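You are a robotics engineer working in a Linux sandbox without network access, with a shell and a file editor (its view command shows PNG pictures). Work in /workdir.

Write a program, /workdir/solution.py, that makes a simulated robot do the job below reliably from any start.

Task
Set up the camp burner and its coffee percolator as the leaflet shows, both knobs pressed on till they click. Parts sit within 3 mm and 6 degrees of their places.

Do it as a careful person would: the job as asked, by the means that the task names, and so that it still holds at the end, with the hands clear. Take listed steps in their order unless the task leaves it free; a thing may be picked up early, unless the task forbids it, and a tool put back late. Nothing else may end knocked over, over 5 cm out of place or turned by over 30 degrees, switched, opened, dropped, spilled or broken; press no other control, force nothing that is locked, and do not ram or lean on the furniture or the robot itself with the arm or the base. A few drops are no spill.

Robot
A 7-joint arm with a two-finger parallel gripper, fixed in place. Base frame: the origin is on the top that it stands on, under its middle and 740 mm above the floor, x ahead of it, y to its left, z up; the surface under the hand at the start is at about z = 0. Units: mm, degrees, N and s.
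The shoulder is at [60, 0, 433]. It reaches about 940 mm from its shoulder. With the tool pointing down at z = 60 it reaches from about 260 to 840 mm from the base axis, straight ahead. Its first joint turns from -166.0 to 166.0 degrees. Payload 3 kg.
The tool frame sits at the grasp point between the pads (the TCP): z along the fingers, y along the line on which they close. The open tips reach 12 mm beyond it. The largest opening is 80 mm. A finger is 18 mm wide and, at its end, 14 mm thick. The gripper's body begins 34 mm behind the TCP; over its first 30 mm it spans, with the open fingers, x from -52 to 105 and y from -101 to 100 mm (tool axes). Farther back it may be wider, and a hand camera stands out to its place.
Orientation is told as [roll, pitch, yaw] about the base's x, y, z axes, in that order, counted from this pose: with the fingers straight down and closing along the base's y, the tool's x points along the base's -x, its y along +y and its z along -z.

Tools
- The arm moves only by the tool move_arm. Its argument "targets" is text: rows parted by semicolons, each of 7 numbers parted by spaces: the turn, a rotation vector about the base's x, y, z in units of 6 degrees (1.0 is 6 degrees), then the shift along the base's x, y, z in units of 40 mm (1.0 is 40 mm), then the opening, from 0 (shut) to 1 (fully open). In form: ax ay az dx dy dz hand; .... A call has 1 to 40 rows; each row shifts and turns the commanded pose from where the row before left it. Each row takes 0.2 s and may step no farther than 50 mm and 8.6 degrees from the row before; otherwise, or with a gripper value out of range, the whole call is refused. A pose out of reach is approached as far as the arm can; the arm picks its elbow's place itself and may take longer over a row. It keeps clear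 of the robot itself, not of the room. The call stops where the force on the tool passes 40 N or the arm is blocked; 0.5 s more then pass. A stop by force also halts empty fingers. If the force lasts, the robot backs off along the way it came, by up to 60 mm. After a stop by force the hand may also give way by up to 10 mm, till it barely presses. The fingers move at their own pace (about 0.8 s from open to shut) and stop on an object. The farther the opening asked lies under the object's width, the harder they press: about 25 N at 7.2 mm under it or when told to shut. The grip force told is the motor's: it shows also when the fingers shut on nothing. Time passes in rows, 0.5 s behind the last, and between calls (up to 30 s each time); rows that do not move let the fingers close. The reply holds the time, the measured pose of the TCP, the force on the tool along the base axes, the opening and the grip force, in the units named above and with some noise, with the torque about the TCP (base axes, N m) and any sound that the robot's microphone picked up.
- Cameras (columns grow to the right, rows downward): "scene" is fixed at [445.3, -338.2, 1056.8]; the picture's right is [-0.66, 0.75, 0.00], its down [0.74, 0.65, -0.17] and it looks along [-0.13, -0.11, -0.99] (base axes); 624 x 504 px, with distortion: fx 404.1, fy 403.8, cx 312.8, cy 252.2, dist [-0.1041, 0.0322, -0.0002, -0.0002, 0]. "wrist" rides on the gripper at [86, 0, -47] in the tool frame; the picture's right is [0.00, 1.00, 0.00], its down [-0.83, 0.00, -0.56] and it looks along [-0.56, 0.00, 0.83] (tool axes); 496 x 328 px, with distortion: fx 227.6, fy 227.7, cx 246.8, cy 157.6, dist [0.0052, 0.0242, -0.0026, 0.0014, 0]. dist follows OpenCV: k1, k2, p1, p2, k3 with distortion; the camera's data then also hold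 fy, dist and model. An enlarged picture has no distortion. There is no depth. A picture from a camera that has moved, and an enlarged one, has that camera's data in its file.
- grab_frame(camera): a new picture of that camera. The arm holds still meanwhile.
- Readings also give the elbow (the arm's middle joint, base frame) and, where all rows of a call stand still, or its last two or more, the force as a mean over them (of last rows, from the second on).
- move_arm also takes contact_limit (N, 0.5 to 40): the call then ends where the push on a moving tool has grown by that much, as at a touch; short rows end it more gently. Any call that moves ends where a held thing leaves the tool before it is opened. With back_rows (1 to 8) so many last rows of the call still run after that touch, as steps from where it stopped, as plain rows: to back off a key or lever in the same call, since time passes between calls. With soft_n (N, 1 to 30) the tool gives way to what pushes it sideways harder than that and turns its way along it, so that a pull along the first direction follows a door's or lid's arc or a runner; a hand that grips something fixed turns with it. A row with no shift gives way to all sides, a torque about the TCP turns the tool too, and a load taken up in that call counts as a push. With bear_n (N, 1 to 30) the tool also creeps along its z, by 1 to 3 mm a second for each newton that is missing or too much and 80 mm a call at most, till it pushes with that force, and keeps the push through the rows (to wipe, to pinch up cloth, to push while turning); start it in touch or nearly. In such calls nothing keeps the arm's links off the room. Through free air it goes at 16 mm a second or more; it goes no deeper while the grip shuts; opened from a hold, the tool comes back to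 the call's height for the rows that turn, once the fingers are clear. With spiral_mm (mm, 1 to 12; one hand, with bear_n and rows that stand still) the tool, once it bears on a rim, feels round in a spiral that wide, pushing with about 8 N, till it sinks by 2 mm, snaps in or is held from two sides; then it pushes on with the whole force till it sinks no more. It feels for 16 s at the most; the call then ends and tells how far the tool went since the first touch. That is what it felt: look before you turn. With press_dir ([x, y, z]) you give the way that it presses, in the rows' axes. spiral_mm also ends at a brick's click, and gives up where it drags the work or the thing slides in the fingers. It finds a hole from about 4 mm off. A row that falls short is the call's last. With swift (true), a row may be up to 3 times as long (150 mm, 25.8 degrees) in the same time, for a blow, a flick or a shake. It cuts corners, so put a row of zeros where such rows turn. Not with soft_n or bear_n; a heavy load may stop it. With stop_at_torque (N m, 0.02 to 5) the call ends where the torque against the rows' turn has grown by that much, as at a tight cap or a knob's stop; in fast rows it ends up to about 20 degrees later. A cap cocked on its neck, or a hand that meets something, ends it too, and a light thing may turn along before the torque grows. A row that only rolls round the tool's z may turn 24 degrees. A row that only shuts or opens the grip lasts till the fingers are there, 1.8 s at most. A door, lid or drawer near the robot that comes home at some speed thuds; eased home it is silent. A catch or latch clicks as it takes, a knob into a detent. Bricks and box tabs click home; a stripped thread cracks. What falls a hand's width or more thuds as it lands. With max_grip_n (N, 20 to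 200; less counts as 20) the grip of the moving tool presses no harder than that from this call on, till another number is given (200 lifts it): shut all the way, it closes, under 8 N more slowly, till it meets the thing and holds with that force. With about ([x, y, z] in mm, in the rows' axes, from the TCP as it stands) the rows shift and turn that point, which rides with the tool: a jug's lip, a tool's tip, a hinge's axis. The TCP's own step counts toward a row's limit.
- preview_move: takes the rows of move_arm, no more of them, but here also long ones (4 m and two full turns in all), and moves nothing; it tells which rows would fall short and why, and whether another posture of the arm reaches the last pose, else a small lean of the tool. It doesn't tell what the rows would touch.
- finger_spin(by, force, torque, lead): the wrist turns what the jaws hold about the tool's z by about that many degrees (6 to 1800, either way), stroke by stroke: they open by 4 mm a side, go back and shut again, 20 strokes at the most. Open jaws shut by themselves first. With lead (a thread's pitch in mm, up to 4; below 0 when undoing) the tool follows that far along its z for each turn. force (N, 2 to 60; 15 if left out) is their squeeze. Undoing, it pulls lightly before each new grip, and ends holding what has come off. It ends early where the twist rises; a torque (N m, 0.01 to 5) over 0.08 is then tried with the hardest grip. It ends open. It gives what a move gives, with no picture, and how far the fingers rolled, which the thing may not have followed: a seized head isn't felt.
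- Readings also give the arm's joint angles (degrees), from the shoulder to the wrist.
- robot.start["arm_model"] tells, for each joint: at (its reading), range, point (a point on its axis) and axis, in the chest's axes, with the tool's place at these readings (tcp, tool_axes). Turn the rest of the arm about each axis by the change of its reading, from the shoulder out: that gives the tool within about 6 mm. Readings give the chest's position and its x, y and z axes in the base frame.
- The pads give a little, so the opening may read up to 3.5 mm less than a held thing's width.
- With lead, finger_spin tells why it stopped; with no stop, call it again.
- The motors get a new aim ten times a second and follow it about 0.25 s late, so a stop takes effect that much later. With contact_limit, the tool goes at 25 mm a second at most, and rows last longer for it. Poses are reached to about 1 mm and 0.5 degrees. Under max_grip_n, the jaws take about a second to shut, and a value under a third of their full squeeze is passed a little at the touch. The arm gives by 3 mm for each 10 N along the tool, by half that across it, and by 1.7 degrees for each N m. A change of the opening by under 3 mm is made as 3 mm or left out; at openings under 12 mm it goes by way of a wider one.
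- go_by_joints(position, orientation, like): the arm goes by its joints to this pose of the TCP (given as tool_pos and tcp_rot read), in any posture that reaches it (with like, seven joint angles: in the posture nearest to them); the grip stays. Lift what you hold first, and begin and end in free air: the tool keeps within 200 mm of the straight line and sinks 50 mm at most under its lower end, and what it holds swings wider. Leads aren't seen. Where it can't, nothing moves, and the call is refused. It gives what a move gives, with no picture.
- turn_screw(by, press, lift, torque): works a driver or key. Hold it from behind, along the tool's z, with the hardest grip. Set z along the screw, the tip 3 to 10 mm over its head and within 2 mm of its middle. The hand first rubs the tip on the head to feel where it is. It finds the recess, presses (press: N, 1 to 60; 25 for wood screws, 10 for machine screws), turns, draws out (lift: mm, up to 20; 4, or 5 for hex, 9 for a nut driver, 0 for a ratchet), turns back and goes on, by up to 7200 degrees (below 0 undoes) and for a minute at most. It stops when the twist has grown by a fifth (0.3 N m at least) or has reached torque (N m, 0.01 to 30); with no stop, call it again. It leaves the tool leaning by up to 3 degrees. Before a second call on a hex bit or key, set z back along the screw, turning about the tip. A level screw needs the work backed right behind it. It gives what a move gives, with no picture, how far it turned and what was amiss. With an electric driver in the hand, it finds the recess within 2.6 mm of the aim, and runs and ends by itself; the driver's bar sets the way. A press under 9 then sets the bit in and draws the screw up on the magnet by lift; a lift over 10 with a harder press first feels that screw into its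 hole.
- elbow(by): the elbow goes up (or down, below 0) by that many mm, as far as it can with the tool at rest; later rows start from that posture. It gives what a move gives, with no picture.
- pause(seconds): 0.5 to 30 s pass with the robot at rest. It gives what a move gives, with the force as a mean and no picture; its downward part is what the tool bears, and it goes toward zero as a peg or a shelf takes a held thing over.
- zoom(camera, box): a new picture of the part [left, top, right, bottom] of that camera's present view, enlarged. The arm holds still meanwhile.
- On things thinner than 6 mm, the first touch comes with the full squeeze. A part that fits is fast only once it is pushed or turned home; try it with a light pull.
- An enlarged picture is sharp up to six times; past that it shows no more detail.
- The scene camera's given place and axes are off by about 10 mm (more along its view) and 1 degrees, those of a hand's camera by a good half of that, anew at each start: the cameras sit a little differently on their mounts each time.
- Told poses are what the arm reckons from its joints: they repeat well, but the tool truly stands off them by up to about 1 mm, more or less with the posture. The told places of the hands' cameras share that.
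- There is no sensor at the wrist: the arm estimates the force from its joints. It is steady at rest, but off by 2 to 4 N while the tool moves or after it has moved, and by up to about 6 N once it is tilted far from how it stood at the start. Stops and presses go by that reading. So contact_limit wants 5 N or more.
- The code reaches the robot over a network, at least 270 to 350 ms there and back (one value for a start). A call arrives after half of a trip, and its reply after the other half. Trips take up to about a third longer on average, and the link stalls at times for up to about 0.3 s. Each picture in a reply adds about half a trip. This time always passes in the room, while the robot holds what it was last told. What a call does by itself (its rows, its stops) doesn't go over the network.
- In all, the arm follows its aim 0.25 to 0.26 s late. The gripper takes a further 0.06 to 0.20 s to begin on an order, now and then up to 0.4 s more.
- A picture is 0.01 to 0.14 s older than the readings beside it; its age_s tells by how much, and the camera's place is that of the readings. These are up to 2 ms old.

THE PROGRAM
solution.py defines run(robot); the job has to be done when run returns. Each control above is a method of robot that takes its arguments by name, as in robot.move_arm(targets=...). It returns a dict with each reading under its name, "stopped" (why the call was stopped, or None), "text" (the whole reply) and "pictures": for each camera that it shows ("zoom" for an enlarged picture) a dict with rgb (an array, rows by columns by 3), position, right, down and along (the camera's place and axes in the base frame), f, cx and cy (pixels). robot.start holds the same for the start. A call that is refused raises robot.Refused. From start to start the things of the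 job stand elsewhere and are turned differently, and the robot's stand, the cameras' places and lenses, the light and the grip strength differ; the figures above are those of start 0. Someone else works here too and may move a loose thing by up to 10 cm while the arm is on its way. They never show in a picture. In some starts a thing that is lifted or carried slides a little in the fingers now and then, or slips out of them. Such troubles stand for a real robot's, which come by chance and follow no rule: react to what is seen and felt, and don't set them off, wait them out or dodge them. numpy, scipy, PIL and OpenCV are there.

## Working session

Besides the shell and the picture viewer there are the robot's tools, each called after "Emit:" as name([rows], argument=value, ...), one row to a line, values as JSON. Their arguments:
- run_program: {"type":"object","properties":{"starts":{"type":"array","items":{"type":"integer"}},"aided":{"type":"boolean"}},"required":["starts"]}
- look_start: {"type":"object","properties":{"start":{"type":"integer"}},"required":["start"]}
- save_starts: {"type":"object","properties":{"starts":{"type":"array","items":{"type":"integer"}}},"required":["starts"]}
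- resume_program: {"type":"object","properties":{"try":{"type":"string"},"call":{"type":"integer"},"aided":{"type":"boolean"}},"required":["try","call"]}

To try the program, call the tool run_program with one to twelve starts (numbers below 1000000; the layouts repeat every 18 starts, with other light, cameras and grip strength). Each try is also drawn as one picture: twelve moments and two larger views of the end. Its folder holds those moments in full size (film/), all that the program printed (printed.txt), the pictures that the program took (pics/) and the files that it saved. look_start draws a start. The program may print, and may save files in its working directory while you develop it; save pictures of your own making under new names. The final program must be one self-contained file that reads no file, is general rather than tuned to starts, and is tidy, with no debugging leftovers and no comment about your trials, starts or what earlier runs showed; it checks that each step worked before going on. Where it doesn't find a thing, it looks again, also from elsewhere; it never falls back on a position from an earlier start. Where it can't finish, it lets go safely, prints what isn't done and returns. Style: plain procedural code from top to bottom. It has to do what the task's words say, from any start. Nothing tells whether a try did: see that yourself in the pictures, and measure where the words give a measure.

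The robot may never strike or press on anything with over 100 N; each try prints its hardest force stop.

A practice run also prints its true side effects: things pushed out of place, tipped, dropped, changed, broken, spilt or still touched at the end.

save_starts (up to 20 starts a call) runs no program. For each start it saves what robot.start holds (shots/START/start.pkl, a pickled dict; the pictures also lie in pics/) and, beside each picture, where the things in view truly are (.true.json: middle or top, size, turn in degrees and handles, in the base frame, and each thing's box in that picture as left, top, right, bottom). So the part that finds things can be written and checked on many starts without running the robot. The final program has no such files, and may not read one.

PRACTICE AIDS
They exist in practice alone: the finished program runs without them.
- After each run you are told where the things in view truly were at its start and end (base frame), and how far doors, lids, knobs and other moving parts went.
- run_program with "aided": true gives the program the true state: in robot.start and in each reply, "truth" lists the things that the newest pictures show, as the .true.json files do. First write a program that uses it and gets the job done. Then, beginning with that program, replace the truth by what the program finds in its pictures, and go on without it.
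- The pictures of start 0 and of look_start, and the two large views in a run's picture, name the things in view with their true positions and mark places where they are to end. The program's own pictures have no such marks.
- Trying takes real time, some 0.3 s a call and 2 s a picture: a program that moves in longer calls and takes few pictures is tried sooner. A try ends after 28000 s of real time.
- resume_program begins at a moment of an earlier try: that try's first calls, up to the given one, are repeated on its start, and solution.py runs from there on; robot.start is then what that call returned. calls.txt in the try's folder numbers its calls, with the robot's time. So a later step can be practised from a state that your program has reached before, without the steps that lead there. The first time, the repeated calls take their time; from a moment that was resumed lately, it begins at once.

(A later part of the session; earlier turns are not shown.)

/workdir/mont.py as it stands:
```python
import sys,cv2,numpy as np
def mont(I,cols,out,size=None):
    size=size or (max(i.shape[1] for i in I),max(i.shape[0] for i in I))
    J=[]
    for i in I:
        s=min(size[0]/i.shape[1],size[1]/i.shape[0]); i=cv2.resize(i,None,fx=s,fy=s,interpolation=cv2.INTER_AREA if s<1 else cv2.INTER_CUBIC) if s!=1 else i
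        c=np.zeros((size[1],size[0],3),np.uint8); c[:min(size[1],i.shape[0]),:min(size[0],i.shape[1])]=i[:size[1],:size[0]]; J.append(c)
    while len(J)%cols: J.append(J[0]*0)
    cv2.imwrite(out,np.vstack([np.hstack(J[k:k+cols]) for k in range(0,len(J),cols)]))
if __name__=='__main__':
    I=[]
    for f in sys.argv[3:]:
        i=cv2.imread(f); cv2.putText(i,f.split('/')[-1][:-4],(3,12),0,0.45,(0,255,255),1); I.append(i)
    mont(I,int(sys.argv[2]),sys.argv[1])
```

```bash
cd /workdir && cat src/f_job*
```

```text
# ---------------------------------------------------------------- taking a part

# Where a part is held: its width there, then the heights of the pads' middle, of the lowest place for the
# fingertips and of the top of what they press on.
HOLDS = {'gas knob': (28, 10, 1.5, 14), 'burner head': (48, 24, 14, 26), 'burner cap': (50, 11.5, 1.5, 13.7),
         'support': (4, 42, 20, 54), 'pot': (3.5, 111, 90, 120), 'pump stem': (7, 111, 90, 120),
         'basket': (14, 34, 10, 36), 'spreader plate': (17, 12, 3.7, 12), 'lid': (26, 20, 11, 22),
         'lid knob': (35, 9, 1.5, 15)}
# Where a part goes, in the leaflet's order: what takes it, its pose on that, and how high over that pose it
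# is clear of everything and begins to be guided.
SEATS = {'gas knob': ('burner', VALVE @ shift(z=26), 10, 10),
         'burner head': ('burner', shift(z=35), 13, 13),
         'burner cap': ('burner head', shift(z=20), 6, 6),
         **{f'support {index + 1}': ('burner', slot @ shift(z=34), 14, 14) for index, slot in enumerate(SLOTS)},
         'pot': ('burner', shift(z=78), 10, 0),
         'pump stem': ('pot', shift(z=4), 116, 6),
         'basket': ('pump stem', shift(z=65), 55, 55),
         'spreader plate': ('basket', shift(z=38), 17, 17),
         'lid': ('pot', shift(z=114), 10, 10),
         'lid knob': ('lid', shift(z=10), 12, 12)}
KNOBS = {'gas knob': 16, 'lid knob': 26}
# Ways to hold a part: the hand's pitch, and how far the pads stay back from the part's axis.
STYLES = [(0, 0), (10, 0), (20, 0), (30, 0), (38, 0), (46, 0), (-10, 0), (-20, 0), (38, 6), (47, 7)]
NOTHING = np.zeros((0, 3))
# How far a thing that stands on its seat may be off: mm along, then degrees about the base's axes.
ON_THE_LEVEL = [2, 2, 0.3, 0.1, 0.1, 2]


def seat_of(name):
    return S.things[SEATS[name][0]] @ SEATS[name][1]


def assembly():
    """Points on what has been put together so far."""
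    return np.vstack([skin_of(name, S.things[name]) for name in S.built])


def spins(name):
    """The turns about its own axis that make no difference to a part."""
    return np.array([turn(z=yaw) for yaw in range(0, 360, 360 if kind(name) in KEYED else 15)])


def gap_for(name):
    """How far the jaws are opened round a part."""
    return HOLDS[kind(name)][0] + (8 if name == 'basket' else 13)


def holds(name, pitch, back):
    """Tool poses, in a part's frame, that hold it in one of the styles."""
    _, middle, lowest, _ = HOLDS[kind(name)]
    height = max(middle, lowest + 8.8 * np.cos(np.radians(pitch)) + 9 * abs(np.sin(np.radians(pitch))))
    hand = shift(x=back) @ DOWN @ turn(y=pitch) @ shift(z=-3.2)
    if name == 'pot':
        return np.array([turn(z=angle + side) @ shift(y=41.7, z=height) @ turn(x=2) @ turn(z=yaw) @ hand
                         for angle in range(-45, 46, 15) for side in (0, 180) for yaw in (0, 180)])
    return np.array([shift(z=height) @ turn(z=yaw) @ hand for yaw in range(0, 360, 180 if kind(name) in KEYED else 15)])


def wood_near(view, name):
    """Points of the boards' top round a part."""
    pose, steps = S.things[name], np.arange(-60, 61, 2)
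    points = lattice(steps + pose[0, 3], steps + pose[1, 3], [BOARD])
    return points[sample(view, painted(view, 'board') & ~covered(view), points)]


def raised_clear(name, candidates, skin, wood):
    """Holds moved up the part until the fingers clear it and the ground, and the overlaps that are left."""
    pose, width = S.things[name], gap_for(name)
    tips = lattice((-9, 9), np.array([-1, 1]) * (width / 2 + 14.5), [12])
    raises = np.full(len(candidates), 99.0)
    for height in np.arange(0, 10, 1.0):
        left = np.flatnonzero(raises > height)
        tools = pose @ shift(z=height) @ candidates[left]
        lowest = (tools[:, 2, :3] @ tips.T).min(1) + tools[:, 2, 3]
        clear = (lowest > 1.2) & (hand_room(tools, width, skin) > 1)
        low = clear & (lowest < BOARD + 1)
        clear[low] = hand_room(tools[low], width, wood) > 1
        raises[left[clear]] = height
    candidates = np.array([shift(z=height) for height in raises]) @ candidates
    axis = lattice([0], [0], np.arange(HOLDS[kind(name)][3] - 0.25, 0, -0.5))
    x, _, z = np.array([apply(np.linalg.inv(hold), axis) for hold in candidates]).T
    return candidates, 0.5 * ((np.abs(x) < 9) & (z > -5.5) & (z < 12)).sum(0)


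def work_costs(tools, way_up, width, near, far):
    """The cost of coming straight down to each tool pose; near are points that may come closer than the far ones."""
    joints, miss = solve(tools)
    upper, upper_miss = solve(shift(*way_up) @ tools, joints)
    costs = np.full(len(tools), np.inf)
    able = np.flatnonzero((miss < 0.5) & (upper_miss < 0.5) & (floor_room(tools) > 6))
    if len(able):
        way = [shift(*way_up * share) @ tools[able] for share in np.linspace(0, 1, int(np.linalg.norm(way_up) / 25) + 2)]
        far = far[cKDTree(tools[able, :3, 3]).query(far)[0] < 330]
        room = np.min([hand_room(poses, width, far) for poses in way]
                      + [floor_room(way[0]), arm_room(joints[able]), 4 * hand_room(way[0], width, near) + 4], 0)
        costs[able] = np.where(room > 6, strain(joints[able]) + strain(upper[able]) + 25 / np.maximum(room, 1), np.inf)
    return costs


def best_placing(name, grip, goals, ignored=()):
    """The cost and the pose of the best of the goals for a part that sits so in the hand."""
    costs = work_costs(goals @ np.linalg.inv(grip), np.array([0, 0, SEATS[name][2] + 30.0]), gap_for(name),
                       assembly(), obstacles([name, *S.built, *ignored]))
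    return costs.min(), goals[costs.argmin()]


def plan_holds(name, goals, wood, ignored=()):
    """The holds that let the arm both take a part and set it down in one of the goal poses, the best first."""
    pose, options = S.things[name], []
    fine_skin = apply(pose, surface(SHAPES[kind(name)], 2.5))
    for pitch, back in STYLES:
        candidates, overlaps = raised_clear(name, holds(name, pitch, back), fine_skin, wood)
        costs = work_costs(pose @ candidates, pose[:3, 2] * 35, gap_for(name), skin_of(name, pose),
                           obstacles([name, *ignored]))
        costs += np.where(overlaps > 4, 0.3 * np.maximum(10 - overlaps, 0), np.inf)
        costs += (pitch / (22 if pitch > 0 else 12)) ** 2 + back / 5
        costs += 0.1 * np.linalg.norm(solve(pose @ candidates)[0] - S.joints, axis=1)
        placing = None
        for index in np.flatnonzero(np.isfinite(costs)):
            if placing is None or kind(name) in KEYED:
                placing = best_placing(name, np.linalg.inv(candidates[index]), goals, ignored)
            options.append(SimpleNamespace(cost=costs[index] + placing[0], key=(pitch, back, int(index)),
                                           hold=candidates[index], goal=placing[1]))
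    return sorted((option for option in options if np.isfinite(option.cost)), key=lambda option: option.cost)


def holding():
    """Whether the jaws are as far apart as the held part is wide."""
    width = HOLDS[kind(S.held)][0]
    return S.width > max(1.5, width - 4) and S.width < width + 3


def in_reach(goal):
    return 'fall short' not in S.robot.preview_move(targets=as_rows([goal]))['text']


def approach(goals, limit=7.0):
    """Moves gently through poses, each time allowing for what the arm stands off its aim; False at a touch."""
    return all(feel(moved(goal, difference(S.tool, S.aim)), limit, 4) for goal in goals)


def let_go(name):
    S.held = None
    set_opening(gap_for(name))
    rise(45)


def grasp(name, hold):
    """Goes down to a part, shuts the jaws on it and lifts it; False if it isn't in the hand then."""
    pose = S.things[name]
    glide(pose @ shift(z=30) @ hold)
    if not approach([pose @ shift(z=16) @ hold, pose @ hold], 6):
        rise(0.7)
    slack = difference(np.eye(4), np.linalg.inv(S.tool) @ pose @ hold)
    note('down', slack.round(1))  #dev
    if np.abs(slack).max() < 3:
        set_opening(0)
        S.held, S.grip = name, moved(np.eye(4), slack * [1, 0, 1, 0, 1, 0]) @ np.linalg.inv(hold)
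        note('shut', S.width)  #dev
        if holding() and rise(35) and holding():
            note('lifted', S.width)  #dev
            return True
        note('GRASP FAILED', S.width)  #dev
    let_go(name)
    return False


def take(name, goals, wood):
    """Picks a part up so that it can be set down in one of the goal poses; False if that failed."""
    refused = set()
    for _ in range(8):
        options = [option for option in plan_holds(name, goals, wood) if option.key not in refused]
        if not options:
            return False
        best, pose = options[0], S.things[name]
        note('hold', name, 'cost %.1f' % best.cost, best.key, 'of', len(options))  #dev
        S.opening = gap_for(name)
        if not travel(pose @ shift(z=35) @ best.hold) or not in_reach(pose @ best.hold):
            refused.add(best.key)
        elif not look_again(name):
            rise(60)
            return False
        elif np.abs(difference(pose, S.things[name])).max() < 4:
            return grasp(name, best.hold)
    return False


# ---------------------------------------------------------------- putting a part aside

def free_spots(view, name, busy):
    """Level places near a part where it would keep out of the way of the hand at the busy poses."""
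    pose, radius, steps = S.things[name], RADII[kind(name)], np.arange(-300, 301, 15)
    places = lattice(steps + pose[0, 3], steps + pose[1, 3], [0])
    places = places[S.tabletop.find_simplex(places[:, :2]) >= 0]
    under = places[:, None] + np.vstack([circle(radius + 8, 4, 8), circle(radius / 2, 4, 8)])
    seen = sample(view, ~covered(view), under)
    wood = (sample(view, painted(view, 'board'), under) & seen).sum(1) / np.maximum(seen.sum(1), 1)
    places[:, 2] = BOARD * wood.round()
    level = (seen.mean(1) > 0.4) & (np.abs(wood - 0.5) > 0.47) & inside(view, project(view, under)[0]).all(1)
    others, spots = cKDTree(obstacles([name])), []
    for place in places[level]:
        spot = shift(*place) @ turn(z=heading(pose))
        skin = skin_of(name, spot)[::3]
        gap, reach = others.query(skin)[0].min(), np.linalg.norm(place - S.base)
        if gap > 14 and others.query(place + [0, 0, 15])[0] > radius and hand_room(busy, 60, skin).min(initial=99) > 20:
            away = min(np.linalg.norm(place - S.middle), 230)
            spots.append((abs(reach - 500) / 150 + 60 / min(gap, 60) - away / 40, spot))
    return [spot for _, spot in sorted(spots, key=lambda entry: entry[0])[:6]]


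def put_down(goals):
    """Sets the held part down by touch in the best of the goal poses; False if it is still in the hand."""
    name = S.held
    cost, goal = best_placing(name, S.grip, goals)
    tool = goal @ np.linalg.inv(S.grip)
    note('put down', name, goal[:3, 3].round(), cost)  #dev
    if holding() and np.isfinite(cost) and travel(shift(z=35) @ tool) and holding():
        approach([shift(z=18) @ tool, shift(z=-11) @ tool])
        S.things[name] = S.tool @ S.grip
        let_go(name)
    elif not holding():
        note('LOST', name)  #dev
        S.held = None
        del S.things[name]
    return not S.held


def set_aside(name, busy, waiting):
    """Moves a part to a free spot for the sake of the waiting ones; False if that couldn't be done."""
    goals = fetch(name, busy, waiting)
    return goals is not None and put_down(goals) and inspect(name) is not None


def make_room(name, goals, wood, busy, waiting):
    """Moves what keeps the hand from taking a part to its goals, or else the part itself; False if nothing helps."""
    loose = [other for other in SEATS
             if other in S.things and other not in (name, *waiting, *S.built) and kind(other) != 'support']
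    for ignored in [[other] for other in loose] + [loose] if loose and len(waiting) < 3 else []:
        for option in plan_holds(name, goals, wood, ignored)[:1]:
            hand = np.array([S.things[name], option.goal]) @ option.hold
            blocker = min(ignored, key=lambda other: hand_room(hand, 60, skin_of(other, S.things[other])).min())
            note('blocker', blocker)  #dev
            if set_aside(blocker, [*busy, *hand], [*waiting, name]) or not {name, *loose} <= set(S.things):
                return True
            if S.held:
                return False
    return not waiting and kind(name) != 'support' and set_aside(name, [], [name])


def fetch(name, busy=(), waiting=()):
    """Picks a part up for its seat or, if others wait for that, for a free spot; returns the goal poses or None."""
    for _ in range(6):
        view = inspect(name)
        if view is None:
            break
        places = free_spots(view, name, np.reshape(busy, (-1, 4, 4))) if waiting else [seat_of(name)]
        if not places:
            break
        goals, wood = np.vstack([place @ spins(name) for place in places]), wood_near(view, name)
        if plan_holds(name, goals, wood):
            if take(name, goals, wood):
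                return goals
        elif not make_room(name, goals, wood, busy, waiting) or S.held:
            break
    return None


# ---------------------------------------------------------------- seating a part

def measure_held():
    """Updates how the part sits in the hand, which is as before unless a picture shows that it has slid.

    A support shows only its edge, so a slide of it has to be felt instead.
    """
    name = S.held
    view = close_up(skin_of(name, S.tool @ S.grip), 12)
    axes = view.tool[:3, :3][:, [0, 2, 1]]
    found, quality, _ = fit(view, name, view.tool @ S.grip, [0.5, 0.5, 0.5, 0.5, 0.5, 0.7], 1.5, axes)
    starts = [view.tool @ turn(y=angle) @ S.grip for angle in (0, -3, 3, -6, 6, -10, 10, -15, 15)]
    slid, slid_quality, _ = match(view, name, starts, 8, [2, 3, 0.7, 1, 1, 4], axes)
    note('in hand', name, 'q %.2f %.2f' % (quality, slid_quality), *(difference(S.grip, np.linalg.inv(view.tool) @ pose).round(1) for pose in (found, slid)), error(name, view.tool @ S.grip))  #dev
    if slid_quality > max(0.55, quality + 0.12) and name not in HOLDERS:
        found, quality = slid, slid_quality
    if quality > 0.35:
        S.grip = np.linalg.inv(view.tool) @ found


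def carry_along(name, pose):
    """Gives a thing of the assembly a new pose, and moves those that came after it too."""
    change = pose @ np.linalg.inv(S.things[name])
    for other in S.built[S.built.index(name):]:
        S.things[other] = change @ S.things[other]


def measure_base(name):
    """Corrects the assembly's pose by the thing that takes a part, or by one below; False if none shows."""
    while name in SEATS:
        name = SEATS[name][0]
        view = close_up(skin_of(name, S.things[name]), 8)
        pose, quality, _ = match(view, name, [S.things[name]], 3, [1.5, 1.5, 0.5, 0.2, 0.2, 1])
        note('target', name, 'q %.2f' % quality, difference(S.things[name], pose).round(1))  #dev
        if quality > 0.45:
            carry_along(name, pose)
            return True
    return False


def seat(name):
    """Brings the held part home on its seat and lets go; False if it didn't go home."""
    _, _, clear, guided = SEATS[name]
    nudges = lattice([2.5, -2.5, 5, -5], [0], [0]) if name in HOLDERS else circle(1.2, 0, 9)[::2]
    for nudge in [np.zeros(3), np.zeros(3), *nudges]:
        spin = np.linalg.inv(seat_of(name)) @ best_placing(name, S.grip, seat_of(name) @ spins(name))[1]

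        def over(height):
            return seat_of(name) @ shift(*nudge) @ spin @ shift(z=height) @ np.linalg.inv(S.grip)

        if not travel(over(clear + 30)) or not holding():
            return False
        measure_held()
        if not measure_base(name):
            found = find_burner(S.middle)
            if found is None:
                return False
            carry_along('burner', found[1])
            continue
        glide(over(clear + 22))
        S.clicked = False
        if approach([over(guided + 12), over(guided + 3)]):
            note('entry', difference(over(guided + 3), S.tool).round(1))  #dev
            approach([over(-2.5)])
        left = difference(over(0), S.tool)
        note('sunk', left.round(1), S.force, S.width, S.clicked)  #dev
        if not holding():
            return False
        if left[2] < max(2, guided - 6.5):
            S.things[name] = seat_of(name) @ spin
            S.built.append(name)
            let_go(name)
            return True
        if name in HOLDERS and 1.5 < left[2] - guided < 15:
            S.grip = S.grip @ shift(z=guided - left[2])
        glide(over(clear + 30), 5)
    return False


def press(name):
    """Presses a knob with the shut fingertips, ever harder, until it clicks; False if it didn't."""
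    top = S.things[name] @ shift(z=KNOBS[name])
    pitches = np.repeat([0, 10, 20], 24)
    tools = np.array([top @ turn(z=15 * index) @ DOWN @ turn(y=pitch) @ shift(z=-12) for index, pitch in enumerate(pitches)])
    costs = work_costs(shift(z=1) @ tools, np.array([0, 0, 30.0]), 0, NOTHING, obstacles(S.built))
    tool = tools[np.argmin(costs + pitches / 4 + np.linalg.norm(difference(S.tool, tools), axis=1) / 60)]
    S.opening = 0.0
    if travel(shift(z=25) @ tool) and approach([shift(z=9) @ tool]):
        for force in (12, 20, 29, 38):
            if not S.clicked:
                approach([shift(z=-20) @ tool], force)
                note('pressed', force, difference(tool, S.tool).round(1), S.force, S.clicked)  #dev
                glide(shift(z=4) @ tool, 3)
    rise(40)
    return S.clicked


def side_views(names, slope):
    """Enlarged views of things of the assembly, slanting down from three sides."""
    points = np.vstack([skin_of(name, S.things[name]) for name in names])
    for angle in (90, 210, 330):
        if look_at(points.mean(0), 270, (S.things['burner'] @ turn(z=angle))[:3, :3] @ (1, 0, -slope)):
            yield close_up(points, 10)


def sits_right(name):
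    """Whether a part that was let go shows on its seat, from here or else from the sides."""
    pose = S.things[name]
    for view in chain([close_up(skin_of(name, pose), 12)], side_views([name], 2.5)):
        found, quality, _ = match(view, name, [pose], 1 if name in HOLDERS else 3, [1, 1, 0.5, 0.5, 0.5, 1])
        note('check', name, 'q %.2f 0' % quality, difference(pose, found).round(1), error(name, found))  #dev
        if quality > 0.45:
            return True
    return False


def install(name):
    """Takes one part from where it lies to its seat; False if that failed."""
    for _ in range(5):
        if fetch(name) is None:
            break
        origin = S.things[name]
        if not seat(name):
            if not put_down(origin @ spins(name)):
                break
        elif sits_right(name) and (name not in KNOBS or S.clicked or press(name) and sits_right(name)):
            return True
        else:
            S.built.remove(name)
    return False


def measure_pot():
    """Measures the burner and the pot on it from the sides; False if they don't show."""
    names, steps = ('burner', 'pot'), []
    for view in side_views(names, 1):
        fits = [match(view, name, [S.things[name]], reach, ON_THE_LEVEL) for name, reach in zip(names, (2, 4))]
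        note('side', 'q %.2f %.2f' % (fits[0][1], fits[1][1]), difference(fits[1][0], fits[0][0] @ shift(z=78)).round(1))  #dev
        if min(quality for _, quality, _ in fits) > 0.62:
            steps.append([difference(S.things[name], pose) for name, (pose, _, _) in zip(names, fits)])
    if steps:
        for name, pose in [(name, moved(S.things[name], step)) for name, step in zip(names, np.median(steps, 0))]:
            carry_along(name, pose)
    return bool(steps)


def shift_pot(change):
    """Takes the pot by the top of its handle and lifts it over a little, watching how far it goes."""
    pot, pitches = S.things['pot'], np.array([-10, -20, -30])
    tools = np.array([pot @ shift(x=64, z=104) @ turn(x=180) @ turn(y=pitch) @ shift(z=-3.2) for pitch in pitches])
    costs = work_costs(tools, np.array([0, 0, 50.0]), 22, assembly(), obstacles(S.built)) - pitches / 8
    tool, S.opening = tools[costs.argmin()], 22.0
    note('handle', costs.round(1))  #dev
    if not np.isfinite(costs.min()) or not travel(shift(z=50) @ tool):
        return
    if approach([shift(z=20) @ tool, tool]):
        seen, quality, _ = match(close_up(skin_of('pot', pot), 10), 'pot', [pot], 3, ON_THE_LEVEL)
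        note('before %.2f' % quality, difference(pot, seen).round(1))  #dev
        goal, aim = change @ seen, change @ S.aim
        set_opening(0)
        for _ in range(3):
            for pose in (shift(z=4) @ S.aim, shift(z=4) @ aim, aim):
                glide(pose, 2)
            seen, now_quality, _ = match(close_up(skin_of('pot', goal), 10), 'pot', [goal], 3, ON_THE_LEVEL)
            note('drawing %.2f' % now_quality, difference(seen, goal).round(1), S.force)  #dev
            if min(quality, now_quality) < 0.45 or distance(seen, goal) < 0.6:
                break
            aim = shift(*difference(seen, goal)[:2]) @ aim
        carry_along('pot', change @ pot)
        set_opening(22)
    rise(50)


def centre_pot():
    """Brings the pot, which the later steps may have dragged, back to its place; False if it isn't seen there."""
    for leeway in (1.2, 1.5, 2, 2.5):
        if not measure_pot():
            return False
        step = difference(S.things['pot'], seat_of('pot'))
        note('POT OFF', step.round(1), error('pot', S.things['pot']), error('burner', S.things['burner']))  #dev
        if np.hypot(*step[:2]) < leeway and abs(step[5]) < 2 * leeway:
            return True
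        shift_pot(seat_of('pot') @ np.linalg.inv(S.things['pot']))
    return False


def run(robot):
    robot = Spy(robot)  #dev
    start_up(robot)
    if not get_bearings():
        print("Not done: the burner and its leaflet weren't found.")
        return
    search()
    S.tabletop = Delaunay([pose[:2, 3] for name, pose in S.things.items() if name not in ('stand', 'robot')]
                          + list(apply(S.things['leaflet'], [(-200, 0, 0), (200, 0, 0)])[:, :2]))
    if not all(install(name) for name in SEATS):
        print('Not done:', ', '.join(name for name in SEATS if name not in S.built))
    elif not centre_pot():
        print("Not done: the pot isn't seen in the middle of the burner.")
    if S.held:
        feel(shift(z=-S.aim[2, 3]) @ S.aim)
        let_go(S.held)
    rise(60)
    finish()  #dev
```

```bash
cd /workdir && cat dev/hooks.py dev/off.py resume.py lg build.py tmp/pic.py tmp/ed.py tmp/r1.py; ls runs; nproc; free -g; df -h . | tail -1
```

```text
import pickle,time as _time,base64,zlib
np.set_printoptions(suppress=True,linewidth=200)
S.held=None; S.built=[]; S.count=0; S.calls=0; S.truth={}; S.now=0; S.records=[]; S.states={}; S.logfile=None; S.t0=_time.time()
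NAMES={'camp burner':'burner','pot support':'support','coffee pot':'pot','coffee basket':'basket','pot lid':'lid','percolator leaflet':'leaflet'}
def note(*a):
    if S.logfile: print('%6.1f %4.0f c%d p%d'%(S.now,_time.time()-S.t0,S.calls,S.count),*a,file=S.logfile,flush=True)
def true_pose(t):
    n=NAMES.get(t['name'],t['name']); h=t['size'][2]
    T=shift(*t['centre'])@turn(z=t['yaw'])@shift(z=-h/2)
    return T@{'burner':shift(y=18),'pot':shift(x=-10.6),'support':shift(x=7.5),'leaflet':shift(y=-96)}.get(n,np.eye(4))
def learn(truth):
    S.fresh=truth or []
    for t in truth or []:
        n=NAMES.get(t['name'],t['name'])
        if n=='support':
            old=[k for k in S.truth if kind(k)==n and np.linalg.norm(np.subtract(S.truth[k]['centre'],t['centre']))<15]
            n=old[0] if old else 'support %d'%(1+sum(kind(k)==n for k in S.truth))
        if t.get('size'):
            if n in S.truth and kind(n)!=kind(S.held or '') and kind(n) not in map(kind,S.built[-1:]) and np.linalg.norm(np.subtract(S.truth[n]['centre'],t['centre']))>5: note('  TRUTH MOVED',n,S.truth[n]['centre'],'->',t['centre'],'tilt',t['tilt'])
            S.truth[n]=t
def error(name,pose):
    if name=='full rack': name='support'
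    T=[t for t in getattr(S,'fresh',[]) if NAMES.get(t['name'],t['name'])==kind(name)] or [t for k,t in S.truth.items() if kind(k)==kind(name)]
    if not T: return 'at %s tilt %.0f'%(pose[:3,3].round(),tilt(pose))
    c=apply(pose,({'pot':10.6,'support':-7.5,'burner':0}.get(kind(name),0),-18 if name=='burner' else 0,T[0]['size'][2]/2)); t=min(T,key=lambda t:np.linalg.norm(c-t['centre']))
    return 'err %s tilt %.0f/%d%s%s'%((c-t['centre']).round(1),tilt(pose),t['tilt'],' yaw %.0f'%((heading(pose)-t['yaw']+180)%360-180) if kind(name) in KEYED else '',' WRONG' if np.linalg.norm(c-t['centre'])>8 else '')
SKIP=('robot','records','states','logfile','t0')
def state(): return pickle.dumps({k:v for k,v in vars(S).items() if k not in SKIP})
class Spy:
    def __init__(s,robot):
        s.r=robot; s.start=robot.start; s.Refused=robot.Refused; learn(robot.start.get('truth')); S.logfile=open('log.txt','w')
    def __getattr__(s,name):
        def call(**k):
            S.states[S.calls]=state()
            r=getattr(s.r,name)(**k); S.now=r.get('time',S.now); S.calls+=1
            if r.get('pictures'):
                S.count+=1; learn(r.get('truth'))
                S.records.append(dict(number=S.count,camera=k.get('camera'),truth=r.get('truth'),width=S.width,held=S.held,grip=S.grip,things=dict(S.things),built=list(S.built),mount=S.mount,mount_error=S.mount_error,tool=S.tool))
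            if 'tool_pos' in r:
                text=r['text'].split(']]')[-1].replace('\n',' ').strip()
                text=text.replace('the force on the tool changed by as much as was asked; the commanded pose now lies on the','touch').replace('stopped in row','row')
                text=__import__('re').sub(r'stops so far: \d+, the hardest at \d+ N ?','',text).strip()
                if text and not r.get('pictures'): note('  <',name,r['tool_pos'],r['ft_force'],r['gripper_width'],text[:text.find('touch')+5] if 'touch' in text else text[:300])
            return r
        return call
def save(): pickle.dump(dict(records=S.records,states=S.states,truth=S.truth,things=S.things,mount_error=S.mount_error),open('log.pkl','wb'))
def finish():
    S.robot.grab_frame(camera='scene'); note('END')
def restore(robot,blob):
    vars(S).update(pickle.loads(zlib.decompress(base64.b64decode(blob)))); S.robot=Spy(robot); S.robot.start=dict(robot.start,pictures={'wrist':dict(rgb=np.zeros((328,496,3)),f=227.6,cx=246.8,cy=157.6)})
    if 'tool_pos' in robot.start: take_readings(robot.start)
def guarded(f):
    def g(robot):
        try: f(robot)
        except BaseException:
            import traceback; note(traceback.format_exc()); raise
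        finally: save()
    return g
run=guarded(run)
import os; os.environ['OMP_NUM_THREADS']=os.environ['OPENBLAS_NUM_THREADS']='1'
import glob,json,pickle,sys
sys.path.insert(0,'/workdir')
from mont import mont
exec(''.join(open(f).read() for f in sorted(glob.glob('/workdir/src/*.py')))+open('/workdir/dev/hooks.py').read())
cv2.setNumThreads(1)
def boot(s):
    st=pickle.load(open(f'/workdir/shots/{s%18}/start.pkl','rb')); start_up(SimpleNamespace(start=st))
def load(run,only=None):
    run=run if '/' in run else '/workdir/runs/'+run
    boot(int(run.split('start')[-1])); L=pickle.load(open(run+'/log.pkl','rb')); S.truth=L['truth']; S.mount_error=L['mount_error']; S.final=L['things']
    files=[f for f in sorted(glob.glob(run+'/pics/*.png'),key=lambda f:int(os.path.basename(f).split('_')[0])) if not os.path.basename(f).startswith('000')]; V=[]
    for f,r in zip(files,L['records']):
        if only is not None and r["number"] not in only: continue
        p=json.load(open(f[:-3]+'json')); p['rgb']=cv2.imread(f)[:,:,::-1]; S.mount=r['mount']; S.width=r['width']; S.held=r['held']; S.grip=r['grip']; S.count=r['number']
        v=make_view(p); v.on_hand=r['camera']=='wrist'; v.rec=r; v.wide=not f.endswith('zoom.png'); V.append(v)
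    S.held=None; return V
def drawn(v,items,sc=1,text=''):
    im=cv2.resize(np.ascontiguousarray(v.rgb[:,:,::-1]),None,fx=sc,fy=sc,interpolation=cv2.INTER_CUBIC)
    for n,T in items:
        X,_=visible_edges(v,n,T,5/sc)
        for a in project(v,apply(T,X))[0]: cv2.circle(im,tuple(np.round((a*sc+(sc-1)/2)*16).astype(int)),14,(0,255,0),-1,cv2.LINE_AA,4)
    cv2.putText(im,text,(3,16),0,0.55,(255,0,255),2); return im
SURVEYS=sorted(glob.glob('/workdir/runs/01[23]_start*'),key=lambda r:int(r.split('start')[-1]))
#!/usr/bin/env python3
"""resume.py RUN CALL 'code' : builds solution.py that restores the state saved before call CALL+1 and runs code"""
import sys,pickle,zlib,base64,os
run,call,code=sys.argv[1],int(sys.argv[2]),sys.argv[3]
L=pickle.load(open(f'/workdir/runs/{run}/log.pkl','rb'))
blob=base64.b64encode(zlib.compress(L['states'][call])).decode()
open('/workdir/dev/resumed.py','w').write('@guarded\ndef run(robot):\n    restore(robot,%r)\n'%blob+''.join('    '+l+'\n' for l in code.splitlines())+'    finish()\n')
os.system('/workdir/build.py resumed.py')
#!/usr/bin/env python3
"""lg RUN [from s] [to s] [all] : compact log; by default only the unusual lines"""
import sys,re
run=sys.argv[1]; a=float(sys.argv[2]) if len(sys.argv)>2 else 0; b=float(sys.argv[3]) if len(sys.argv)>3 else 1e9; full=len(sys.argv)>4
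def nums(s): return [float(x) for x in re.findall(r'-?\d+\.?\d*',s)]
def vec(s,i=0): return nums(re.findall(r'\[(.*?)\]',s)[i])
n=0
for l in open(f'/workdir/runs/{run}/log.txt'):
    m=re.match(r'\s*([\d.]+)\s+\d+ (c\d+ p\d+) (.*)',l)
    if not m: print(l.rstrip()[:150]); continue
    t,s=float(m[1]),m[3].strip()
    if not a<=t<=b: continue
    s=re.sub(r'stops so far: \d+, the hardest at \d+ N ?','',s)
    w=s.split()[0]
    if w=='<':
        rest=re.sub(r'^< \w+ \[.*?\] \[.*?\] [\d.]+ ?','',s)
        if not rest or (not full and re.fullmatch(r'(heard: snap )?row \d+: touch',rest)): continue
    elif not full:
        if w in('zoom','shut','lifted','entry','pressed','burner','leaflet','mount'): continue
        if w=='travel' and 'None' not in s: continue
        if w=='seen' and not('WRONG' in s and nums(s.split('err')[0])[-1]>.5): continue
        if w=='look' and nums(s.split(' err')[0].split(' at ')[0])[-1]>.5 and 'WRONG' not in s and ('err' not in s or max(map(abs,vec(s)))<2.7): continue
        if w=='hold' and nums(s.split('cost')[1])[0]<7: continue
        if w=='down' and max(map(abs,vec(s)))<1.5: continue
        if w=='in':
            q=nums(s.split(' q ')[1])
            if q[0]>.55 and q[1]<q[0]+.12 and ('err' not in s or max(map(abs,vec(s,2)))<2.2): continue
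        if w=='target' and nums(s.split(' q ')[1])[0]>.6 and max(map(abs,vec(s)))<1.3: continue
        if w=='sunk' and max(map(abs,vec(s)))<2.1: continue
        if w=='check' and nums(s.split(' q ')[1])[0]>.55 and max(map(abs,vec(s)))<2.2: continue
        if w in('side','before','handle','drawing','END'): continue
        if w=='POT' and max(map(abs,vec(s)))<1.5: continue
        if w=='look' and s.split()[1]=='support' and nums(s.split(' at ')[0].split(' err')[0])[-1]>.33: continue
    s=re.sub(r'\s+',' ',s); s=re.sub(r'(?<!\d)0\.(\d)',r'.\1',s); s=re.sub(r'-?(?<![\d.])0\.(?!\d)','0',s).replace('[ ','[').replace(' ]',']')
    s=s.replace('; the commanded pose is now the measured one','')
    print('%.0f'%t,m[2],s[:170]); n+=1
    if n>(70 if full else 24): print('...'); break
#!/usr/bin/env python3
"""build.py final | build.py [dev files...]"""
import sys,glob,re
src=''.join(open(f).read() for f in sorted(glob.glob('/workdir/src/*.py')))
if sys.argv[1:]==['final']:
    src=''.join(l for l in src.splitlines(True) if not l.rstrip().endswith('#dev'))
else:
    src+='\n'+''.join(open('/workdir/dev/'+f).read()+'\n' for f in ['hooks.py']+sys.argv[1:])
open('/workdir/solution.py','w').write(src); compile(src,'solution.py','exec'); print(len(src.splitlines()),'lines')
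import sys,glob,os
sys.path.insert(0,'/workdir')
from mont import mont
run=sys.argv[1]; files=[f for f in sorted(glob.glob(f'/workdir/runs/{run}/pics/*.png'),key=lambda f:int(os.path.basename(f).split('_')[0])) if not os.path.basename(f).startswith('000')]
os.system('python3 /workdir/mont.py /workdir/tmp/m.png %s %s'%(sys.argv[2],' '.join(files[int(n)-1] for n in sys.argv[3:])))
def sub(f,a,b):
    f='/workdir/src/'+{'a':'a_geometry','b':'b_models','c':'c_arm','d':'d_vision','e':'e_find','f':'f_job'}[f]+'.py'
    s=open(f).read(); assert s.count(a)>=1,(f,a); assert s.count(a)==1,('many',f,a); open(f,'w').write(s.replace(a,b))
exec(open('/workdir/dev/off.py').read())
boot(55); L=pickle.load(open('runs/026_start55/log.pkl','rb'))
for c in range(392,400):
    vars(S).update(pickle.loads(L['states'][c])); print(c,S.tool[:3,3].round(),S.aim[:3,3].round(),np.degrees(S.joints).round(),S.width,S.opening)
print(S.things['lid knob'][:3,3])
002_start1
003_start7
004_start7
005_start3
006_start10
007_start1
008_start12
008_start9
009_start17
010_start12
010_start9
011_start12
012_start1
013_start18
013_start20
013_start21
013_start22
013_start23
013_start24
013_start25
013_start28
013_start31
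013_start33
013_start34
013_start35
014_start12
015_start36
015_start37
016_start37
017_start36
017_start37
017_start38
017_start39
018_start39
019_start40
019_start41
019_start42
019_start43
020_start40
021_start40
022_start40
023_start40
024_start40
025_start44
025_start45
025_start46
025_start47
025_start48
025_start49
026_start50
026_start51
026_start52
026_start53
026_start54
026_start55
026_start56
026_start57
026_start58
026_start59
026_start60
026_start61
2
               total        used        free      shared  buff/cache   available
Mem:               3           0           3           0           0           3
Swap:              0           0           0
/dev/vda        252G  2.9G   79G   4% /
```

```bash
cd /workdir && ls runs/026_start61 runs/026_start61/film | head -40; ./lg 026_start61 | tail -28; echo; ./lg 025_start47 | head -24
```

```text
runs/026_start61:
calls.txt
film
film.png
log.pkl
log.txt
pics
printed.txt
solution.py

runs/026_start61/film:
00_0s.png
01_39s.png
02_87s.png
03_113s.png
04_144s.png
05_189s.png
06_259s.png
07_325s.png
08_402s.png
09_504s.png
10_661s.png
11_737s.png
152 c59 p28 < move_arm [534.6, -134.0, 54.0] [-.8, -.8, 2.0] .0 heard: snap row 4: the force on the tool passed its limit at 40 N (the readings are from after the stop)
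229 c96 p39 in hand burner cap q .35 .87 [.5 .1 .1 .1 -.2 0] [.4 .2 1.7 0 .9 0] at [470. -195. 91.] tilt 0
268 c117 p45 in hand support 1 q .75 .87 [.1 .3 .2 0 0 -.2] [-3.7 .3 2. -.1 -.1 -.5] at [434. -230. 78.] tilt 0
341 c157 p56 < move_arm [682.1, -236.0, 82.7] [-.1, -.8, .6] .0 row 6: the held thing left the tool
341 c157 p56 GRASP FAILED .0
457 c214 p72 in hand pump stem q .60 .85 [0 .2 .1 0 -.1 0] [-.1 .2 3.1 -.1 0 0] at [471. -195. 227.] tilt 0
549 c255 p83 < move_arm [479.5, -117.4, 239.8] [-.8, -.2, 1.3] .0 heard: thud row 26: the held thing left the tool
549 c255 p83 put down spreader plate [343. 165. 7.] .8416592701199389
549 c255 p83 LOST spreader plate
589 c274 p91 GRASP FAILED .0
617 c289 p95 GRASP FAILED .0
645 c304 p99 GRASP FAILED .0
673 c319 p103 GRASP FAILED .0
701 c334 p107 GRASP FAILED .0
728 c349 p111 GRASP FAILED .0

164 c70 p32 < move_arm [104.8, -564.3, 87.8] [-.3, -.8, -1.7] .0 row 6: the held thing left the tool
164 c70 p32 put down burner head [74. -640. 8.] .8333333650597896
164 c70 p32 LOST burner head
```

```bash
cd /workdir && cat runs/026_start61/printed.txt | head -30; grep -n "left the tool" runs/02[56]_start*/log.txt | cut -c1-220
```

```text
Not done: spreader plate, lid, lid knob
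runs/025_start45/log.txt:69: 178.5  251 c74 p32   < move_arm [182.4, -594.4, 118.9] [-1.0, -0.7, -0.3] 4.5 row 21: the held thing left the tool; the commanded pose is now the measured one
runs/025_start47/log.txt:64: 163.9  245 c70 p32   < move_arm [104.8, -564.3, 87.8] [-0.3, -0.8, -1.7] 0.0 row 6: the held thing left the tool; the commanded pose is now the measured one
runs/026_start55/log.txt:195: 550.6  834 c254 p85   < move_arm [715.6, 417.0, 80.5] [-1.0, 0.3, -0.7] 0.0 row 8: the held thing left the tool; the commanded pose is now the measured one
runs/026_start61/log.txt:127: 341.2  562 c157 p56   < move_arm [682.1, -236.0, 82.7] [-0.1, -0.8, 0.6] 0.0 row 6: the held thing left the tool; the commanded pose is now the measured one
runs/026_start61/log.txt:197: 549.4  814 c255 p83   < move_arm [479.5, -117.4, 239.8] [-0.8, -0.2, 1.3] 0.0 heard: thud row 26: the held thing left the tool; the commanded pose is now the measured one
```

```bash
cd /workdir && python3 tmp/pic.py 026_start61 3 82 83 84 88 90 91; ./lg 026_start61 530 600 all | head -50
```

```text
532 c249 p83 look spreader plate .82 at [343. 165. 7.] tilt 12
538 c252 p83 down [1.1 .3 .7 -.2 .3 .1]
540 c253 p83 shut 15.0
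542 c254 p83 lifted 15.0
542 c254 p83 travel [472. -196. 248.] 32
549 c255 p83 < move_arm [479.5, -117.4, 239.8] [-.8, -.2, 1.3] .0 heard: thud row 26: the held thing left the tool
549 c255 p83 put down spreader plate [343. 165. 7.] .8416592701199389
549 c255 p83 LOST spreader plate
549 c255 p83 travel [308. -98. 333.] 14
553 c257 p84 zoom for spreader plate .55
553 c258 p85 seen spreader plate .26 at [585. 24. 0] tilt 0
553 c258 p85 travel [695. -267. 333.] 26
562 c260 p86 zoom for spreader plate .61
562 c261 p87 seen spreader plate .58 at [515. -75. 7.] tilt 8
562 c261 p87 travel [553. -54. 250.] 18
569 c264 p89 look spreader plate .71 at [517. -78. 9.] tilt 0
569 c264 p89 hold spreader plate cost 6.0 (20, 0, 2) of 24
569 c264 p89 travel [518. -77. 62.] 14
576 c267 p90 look spreader plate .61 at [516. -77. 10.] tilt 8
576 c267 p90 hold spreader plate cost 5.0 (10, 0, 2) of 44
576 c267 p90 travel [516. -70. 62.] 5
581 c270 p91 look spreader plate .65 at [516. -77. 10.] tilt 9
588 c273 p91 down [-.4 .2 -.2 -.1 0 .4]
589 c274 p91 shut .0
589 c274 p91 GRASP FAILED .0
594 c276 p91 travel [554. -56. 253.] 14
597 c279 p93 look spreader plate .71 at [516. -77. 8.] tilt 0
597 c279 p93 hold spreader plate cost 5.9 (20, 0, 2) of 24
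597 c279 p93 travel [517. -77. 62.] 14
```

View /workdir/tmp/m.png

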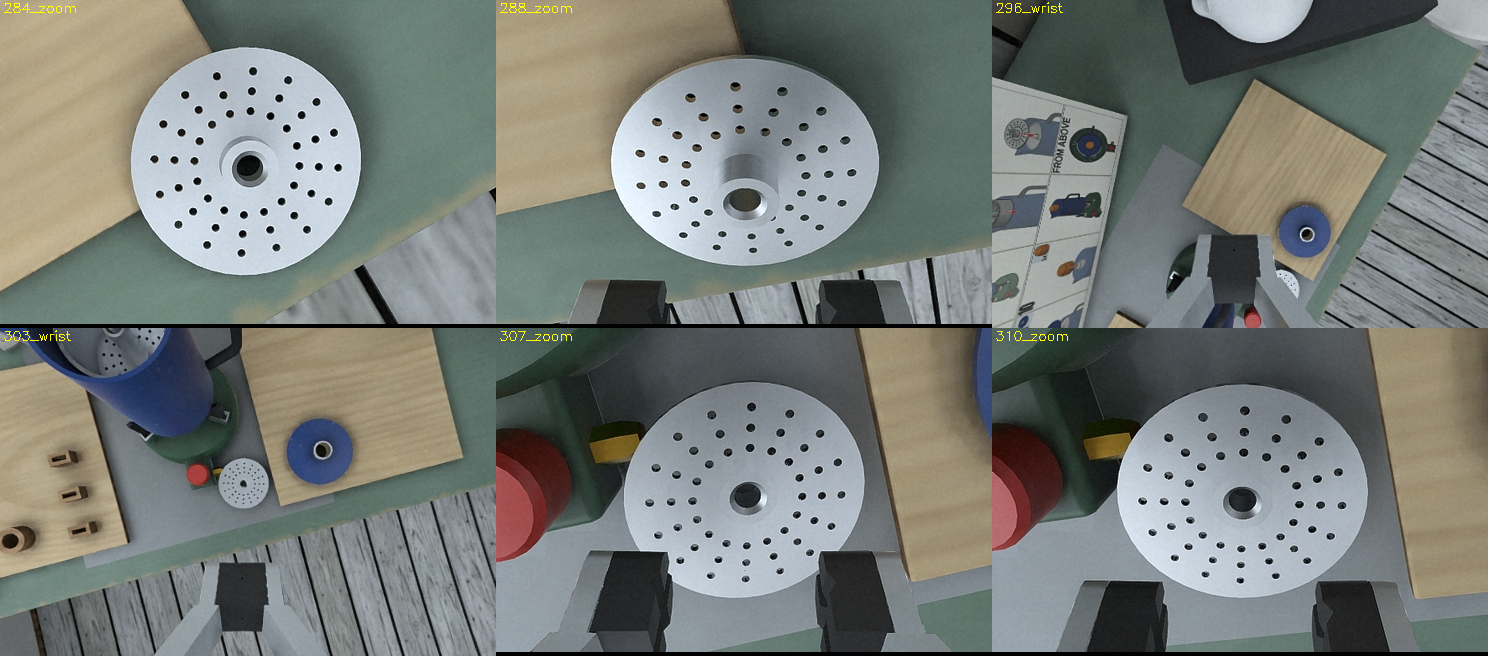

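```bash
cd /workdir && ./lg 026_start55 770 1000 all | cut -c1-150 | tail -48; python3 tmp/r1.py
```

```text
770 c359 p114 before .46 [-2. -.4 .1 0 0 .2]
777 c364 p115 drawing .61 [-.3 1.1 0 0 0 -.3] [-.9 .5 1.6]
783 c368 p116 drawing .62 [-.3 -.2 -.1 0 0 -.1] [-.6 -.7 1.6]
788 c370 p116 travel [574. 99. 243.] 18
792 c372 p117 side q .74 .83 [1.6 -.1 0 0 0 .8]
792 c372 p117 travel [565. 207. 259.] 16
797 c374 p118 side q .82 .70 [.6 .6 0 0 0 -.5]
797 c374 p118 travel [433. 152. 259.] 36
806 c376 p119 side q .82 .86 [-.1 -.2 0 0 0 -.1]
806 c376 p119 POT OFF [1.6 0 0 0 0 -.1] at [494. 171. 78.] tilt 0 at [495. 171. 0] tilt 0
806 c376 p119 handle [3.1 4.1 5.2]
806 c376 p119 travel [542. 214. 236.] 37
819 c380 p120 before .69 [.2 -1.2 0 0 0 .2]
826 c385 p121 drawing .63 [-1. -1.7 -.1 0 0 -.1] [-.9 .1 2.3]
832 c389 p122 drawing .62 [-.6 -.4 -.1 0 0 0] [-1.3 -.2 1.8]
838 c393 p123 drawing .65 [.3 .5 -.1 0 0 -.1] [-.6 -.5 2.4]
842 c395 p123 travel [575. 100. 243.] 18
847 c397 p124 side q .71 .81 [-.9 .9 0 0 0 .5]
847 c397 p124 travel [565. 208. 259.] 16
852 c399 p125 side q .77 .73 [-1.7 1.5 0 0 0 -.6]
852 c399 p125 travel [433. 152. 259.] 36
860 c401 p126 side q .86 .80 [-3. .8 0 0 0 -.3]
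860 c401 p126 POT OFF [-1.5 1.1 0 0 0 -.4] at [496. 170. 78.] tilt 0 at [495. 171. 0] tilt 0
864 c403 p127 END
392 [542. 212. 186.] [541. 212. 185.] [  -2.   27.   26.  124.  -21.   44. -183.] 8.4 0.0
393 [542. 212. 186.] [541. 212. 185.] [  -2.   27.   26.  124.  -21.   44. -183.] 8.4 22.0
394 [542. 211. 185.] [541. 212. 235.] [  -2.   27.   26.  124.  -21.   44. -183.] 22.5 22.0
395 [541. 212. 236.] [575. 100. 243.] [  -4.   20.   29.  124.  -16.   49. -186.] 22.5 22.0
396 [575.  99. 244.] [575. 100. 243.] [  -9.   16.   18.  127.    6.   44. -131.] 22.5 22.0
397 [575.  99. 244.] [565. 208. 259.] [  -9.   16.   18.  127.    6.   44. -131.] 22.5 22.0
398 [566. 207. 260.] [565. 208. 259.] [  -6.   17.   29.  126.  -13.   41. -178.] 22.5 22.0
399 [566. 207. 260.] [433. 152. 259.] [  -6.   17.   29.  126.  -13.   41. -178.] 22.5 22.0
[495.27333137 171.94067292 201.96597724]
```

```bash
cd /workdir && python3 tmp/pic.py 026_start55 3 119 120 123 124 125 126
```

```text
(no output)
```

View /workdir/tmp/m.png

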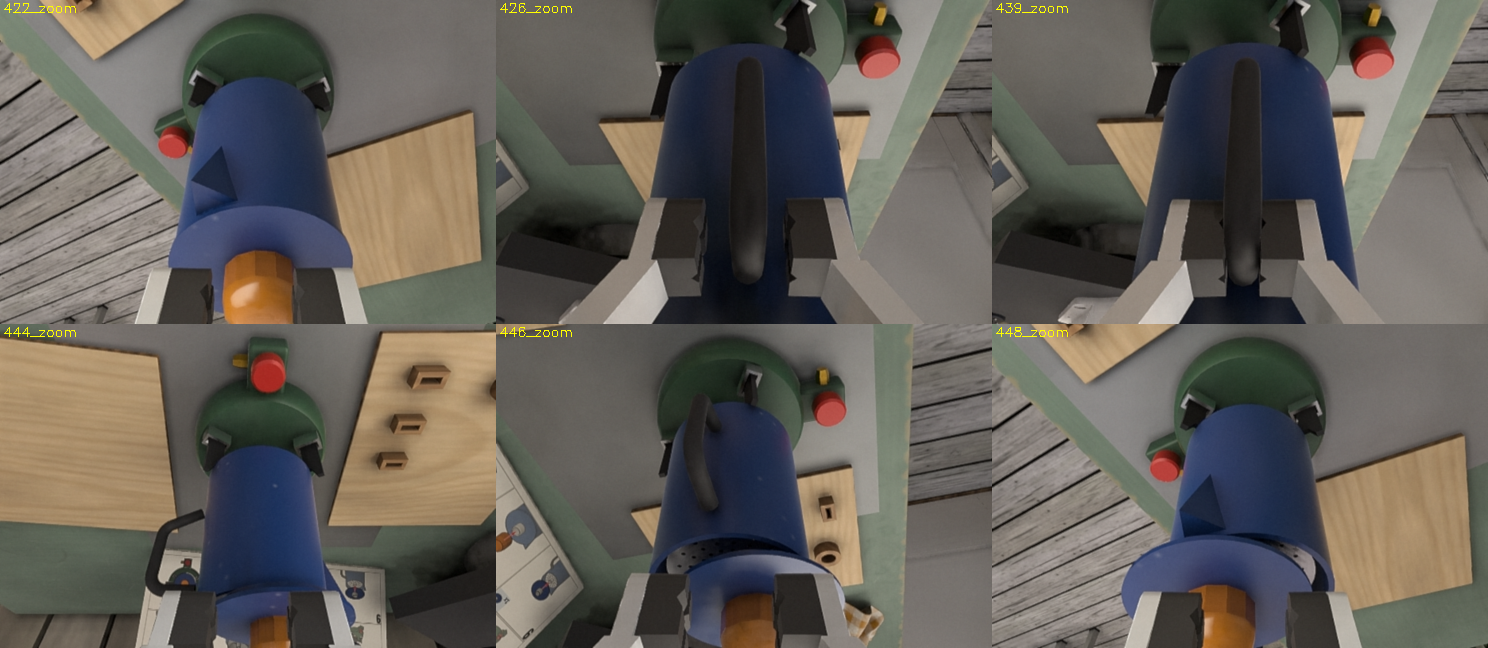

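```bash
cd /workdir && ./resume.py 026_start55 393 "def peek(tag):
    r=S.robot.grab_frame(camera='scene'); note(tag,[(t['name'],t['centre'],t['tilt']) for t in r['truth'] if 'lid' in t['name'] or t['name']=='coffee pot'])
    r=S.robot.grab_frame(camera='wrist'); note(tag,[(t['name'],t['centre'],t['tilt']) for t in r['truth'] if 'lid' in t['name'] or t['name']=='coffee pot'])
peek('held')
set_opening(22); peek('open')
rise(50); peek('risen')
for v in side_views(('burner','pot'),1): peek('side')"; sed -n 380,398p runs/026_start55/calls.txt | cut -c1-110
```

```text
1627 lines
380 819.7 s zoom
381 821.2 s move_arm
382 823.0 s move_arm
383 824.5 s move_arm
384 826.3 s move_arm
385 826.6 s zoom
386 828.7 s move_arm
387 830.1 s move_arm
388 831.9 s move_arm
389 832.3 s zoom
390 834.3 s move_arm
391 835.8 s move_arm
392 837.6 s move_arm
393 837.9 s zoom
394 839.4 s move_arm
395 842.5 s move_arm
396 847.0 s move_arm
397 847.3 s zoom
398 851.7 s move_arm
```

Emit:
resume_program(try="026_start55", call=393, aided=true)

```text
start 55: the program ran to its end; ended at 867 s after 21 calls; force stops 0; side effects: none; picture: runs/027_start55/film.png
truly, at the start (base frame, mm): camp burner middle [506.0, 157.0, 24.0], turned 41.0 degrees; burner head middle [484.0, -18.0, 13.0], turned -148.0 degrees; burner cap middle [177.0, 63.0, 16.0], turned 60.0 degrees; pot support middle [437.0, 3.0, 35.0], turned 45.0 degrees; pot support middle [401.0, 39.0, 35.0], turned 45.0 degrees; pot support middle [366.0, 74.0, 35.0], turned 45.0 degrees; coffee pot middle [461.0, 356.0, 66.0], turned 46.0 degrees; pump stem middle [320.0, 163.0, 68.0], turned 155.0 degrees; coffee basket middle [715.0, 416.0, 27.0], turned 38.0 degrees; spreader plate middle [798.0,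 362.0, 14.0], turned 114.0 degrees; pot lid middle [664.0, 234.0, 19.0], turned 111.0 degrees; gas knob middle [231.0, 27.0, 16.0], turned -174.0 degrees; lid knob middle [291.0, -49.0, 21.0], turned 22.0 degrees; percolator leaflet middle [236.0, 416.0, 133.0], turned 35.0 degrees
truly, at the end (base frame, mm): camp burner middle [506.0, 157.0, 24.0], turned 41.0 degrees; pot support middle [480.0, 129.0, 61.0], turned -108.0 degrees; pot support middle [465.0, 203.0, 61.0], turned 131.0 degrees; coffee pot middle [505.0, 177.0, 138.0], turned 42.0 degrees; spreader plate middle [497.0, 170.0, 191.0], turned -65.0 degrees; pot lid middle [498.0, 155.0, 209.0], turned 177.0 degrees; gas knob middle [554.0, 103.0, 34.0], turned 151.0 degrees; lid knob middle [498.0, 155.0, 221.0], turned 118.0 degrees; burner board middle [325.0, 34.0, 12.0], turned 45.0 degrees; percolator leaflet middle [236.0, 416.0, 133.0], turned 35.0 degrees; coffee pot board middle [646.0, 356.0, 4.0], turned 38.0 degrees
```

```bash
cd /workdir && cut -c1-220 runs/027_start55/log.txt
```

```text
 837.6  687 c394 p124 held [('coffee pot', [504.0, 177.0, 139.0], 1), ('pot lid', [495.0, 155.0, 209.0], 1), ('lid knob', [495.0, 155.0, 222.0], 1)]
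 837.6  688 c395 p125 held [('coffee pot', [504.0, 177.0, 139.0], 1), ('pot lid', [495.0, 155.0, 209.0], 1), ('lid knob', [495.0, 155.0, 221.0], 1)]
 840.3  693 c397 p126 open [('coffee pot', [505.0, 177.0, 138.0], 0), ('pot lid', [498.0, 155.0, 209.0], 0), ('lid knob', [498.0, 155.0, 221.0], 0)]
 840.3  693 c398 p127 open [('coffee pot', [505.0, 177.0, 138.0], 0), ('pot lid', [498.0, 155.0, 209.0], 0), ('lid knob', [498.0, 155.0, 221.0], 0)]
 844.4  696 c400 p128 risen [('coffee pot', [505.0, 177.0, 138.0], 0), ('pot lid', [498.0, 155.0, 209.0], 0), ('lid knob', [498.0, 155.0, 221.0], 0)]
 844.4  696 c401 p129 risen [('coffee pot', [505.0, 177.0, 138.0], 0), ('pot lid', [498.0, 155.0, 209.0], 0), ('lid knob', [498.0, 155.0, 221.0], 0)]
 844.4  697 c401 p129 travel [575. 100. 243.] 18
 850.0  701 c404 p131 side [('coffee pot', [505.0, 177.0, 138.0], 0), ('pot lid', [498.0, 155.0, 209.0], 0), ('lid knob', [498.0, 155.0, 221.0], 0)]
 850.0  701 c405 p132 side [('coffee pot', [505.0, 177.0, 138.0], 0), ('pot lid', [498.0, 155.0, 209.0], 0), ('lid knob', [498.0, 155.0, 221.0], 0)]
 850.0  701 c405 p132 travel [565. 208. 259.] 16
 855.6  705 c408 p134 side [('coffee pot', [505.0, 177.0, 138.0], 0), ('pot lid', [498.0, 155.0, 209.0], 0), ('lid knob', [498.0, 155.0, 221.0], 0)]
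 855.6  706 c409 p135 side [('coffee pot', [505.0, 177.0, 138.0], 0), ('pot lid', [498.0, 155.0, 209.0], 0), ('lid knob', [498.0, 155.0, 221.0], 0)]
 855.6  706 c409 p135 travel [433. 152. 259.] 36
 865.3  712 c412 p137 side [('coffee pot', [505.0, 177.0, 138.0], 0), ('pot lid', [498.0, 155.0, 209.0], 0), ('lid knob', [498.0, 155.0, 221.0], 0)]
 865.3  712 c413 p138 side [('coffee pot', [505.0, 177.0, 138.0], 0), ('pot lid', [498.0, 155.0, 209.0], 0), ('lid knob', [498.0, 155.0, 221.0], 0)]
 865.3  713 c414 p139 END
```

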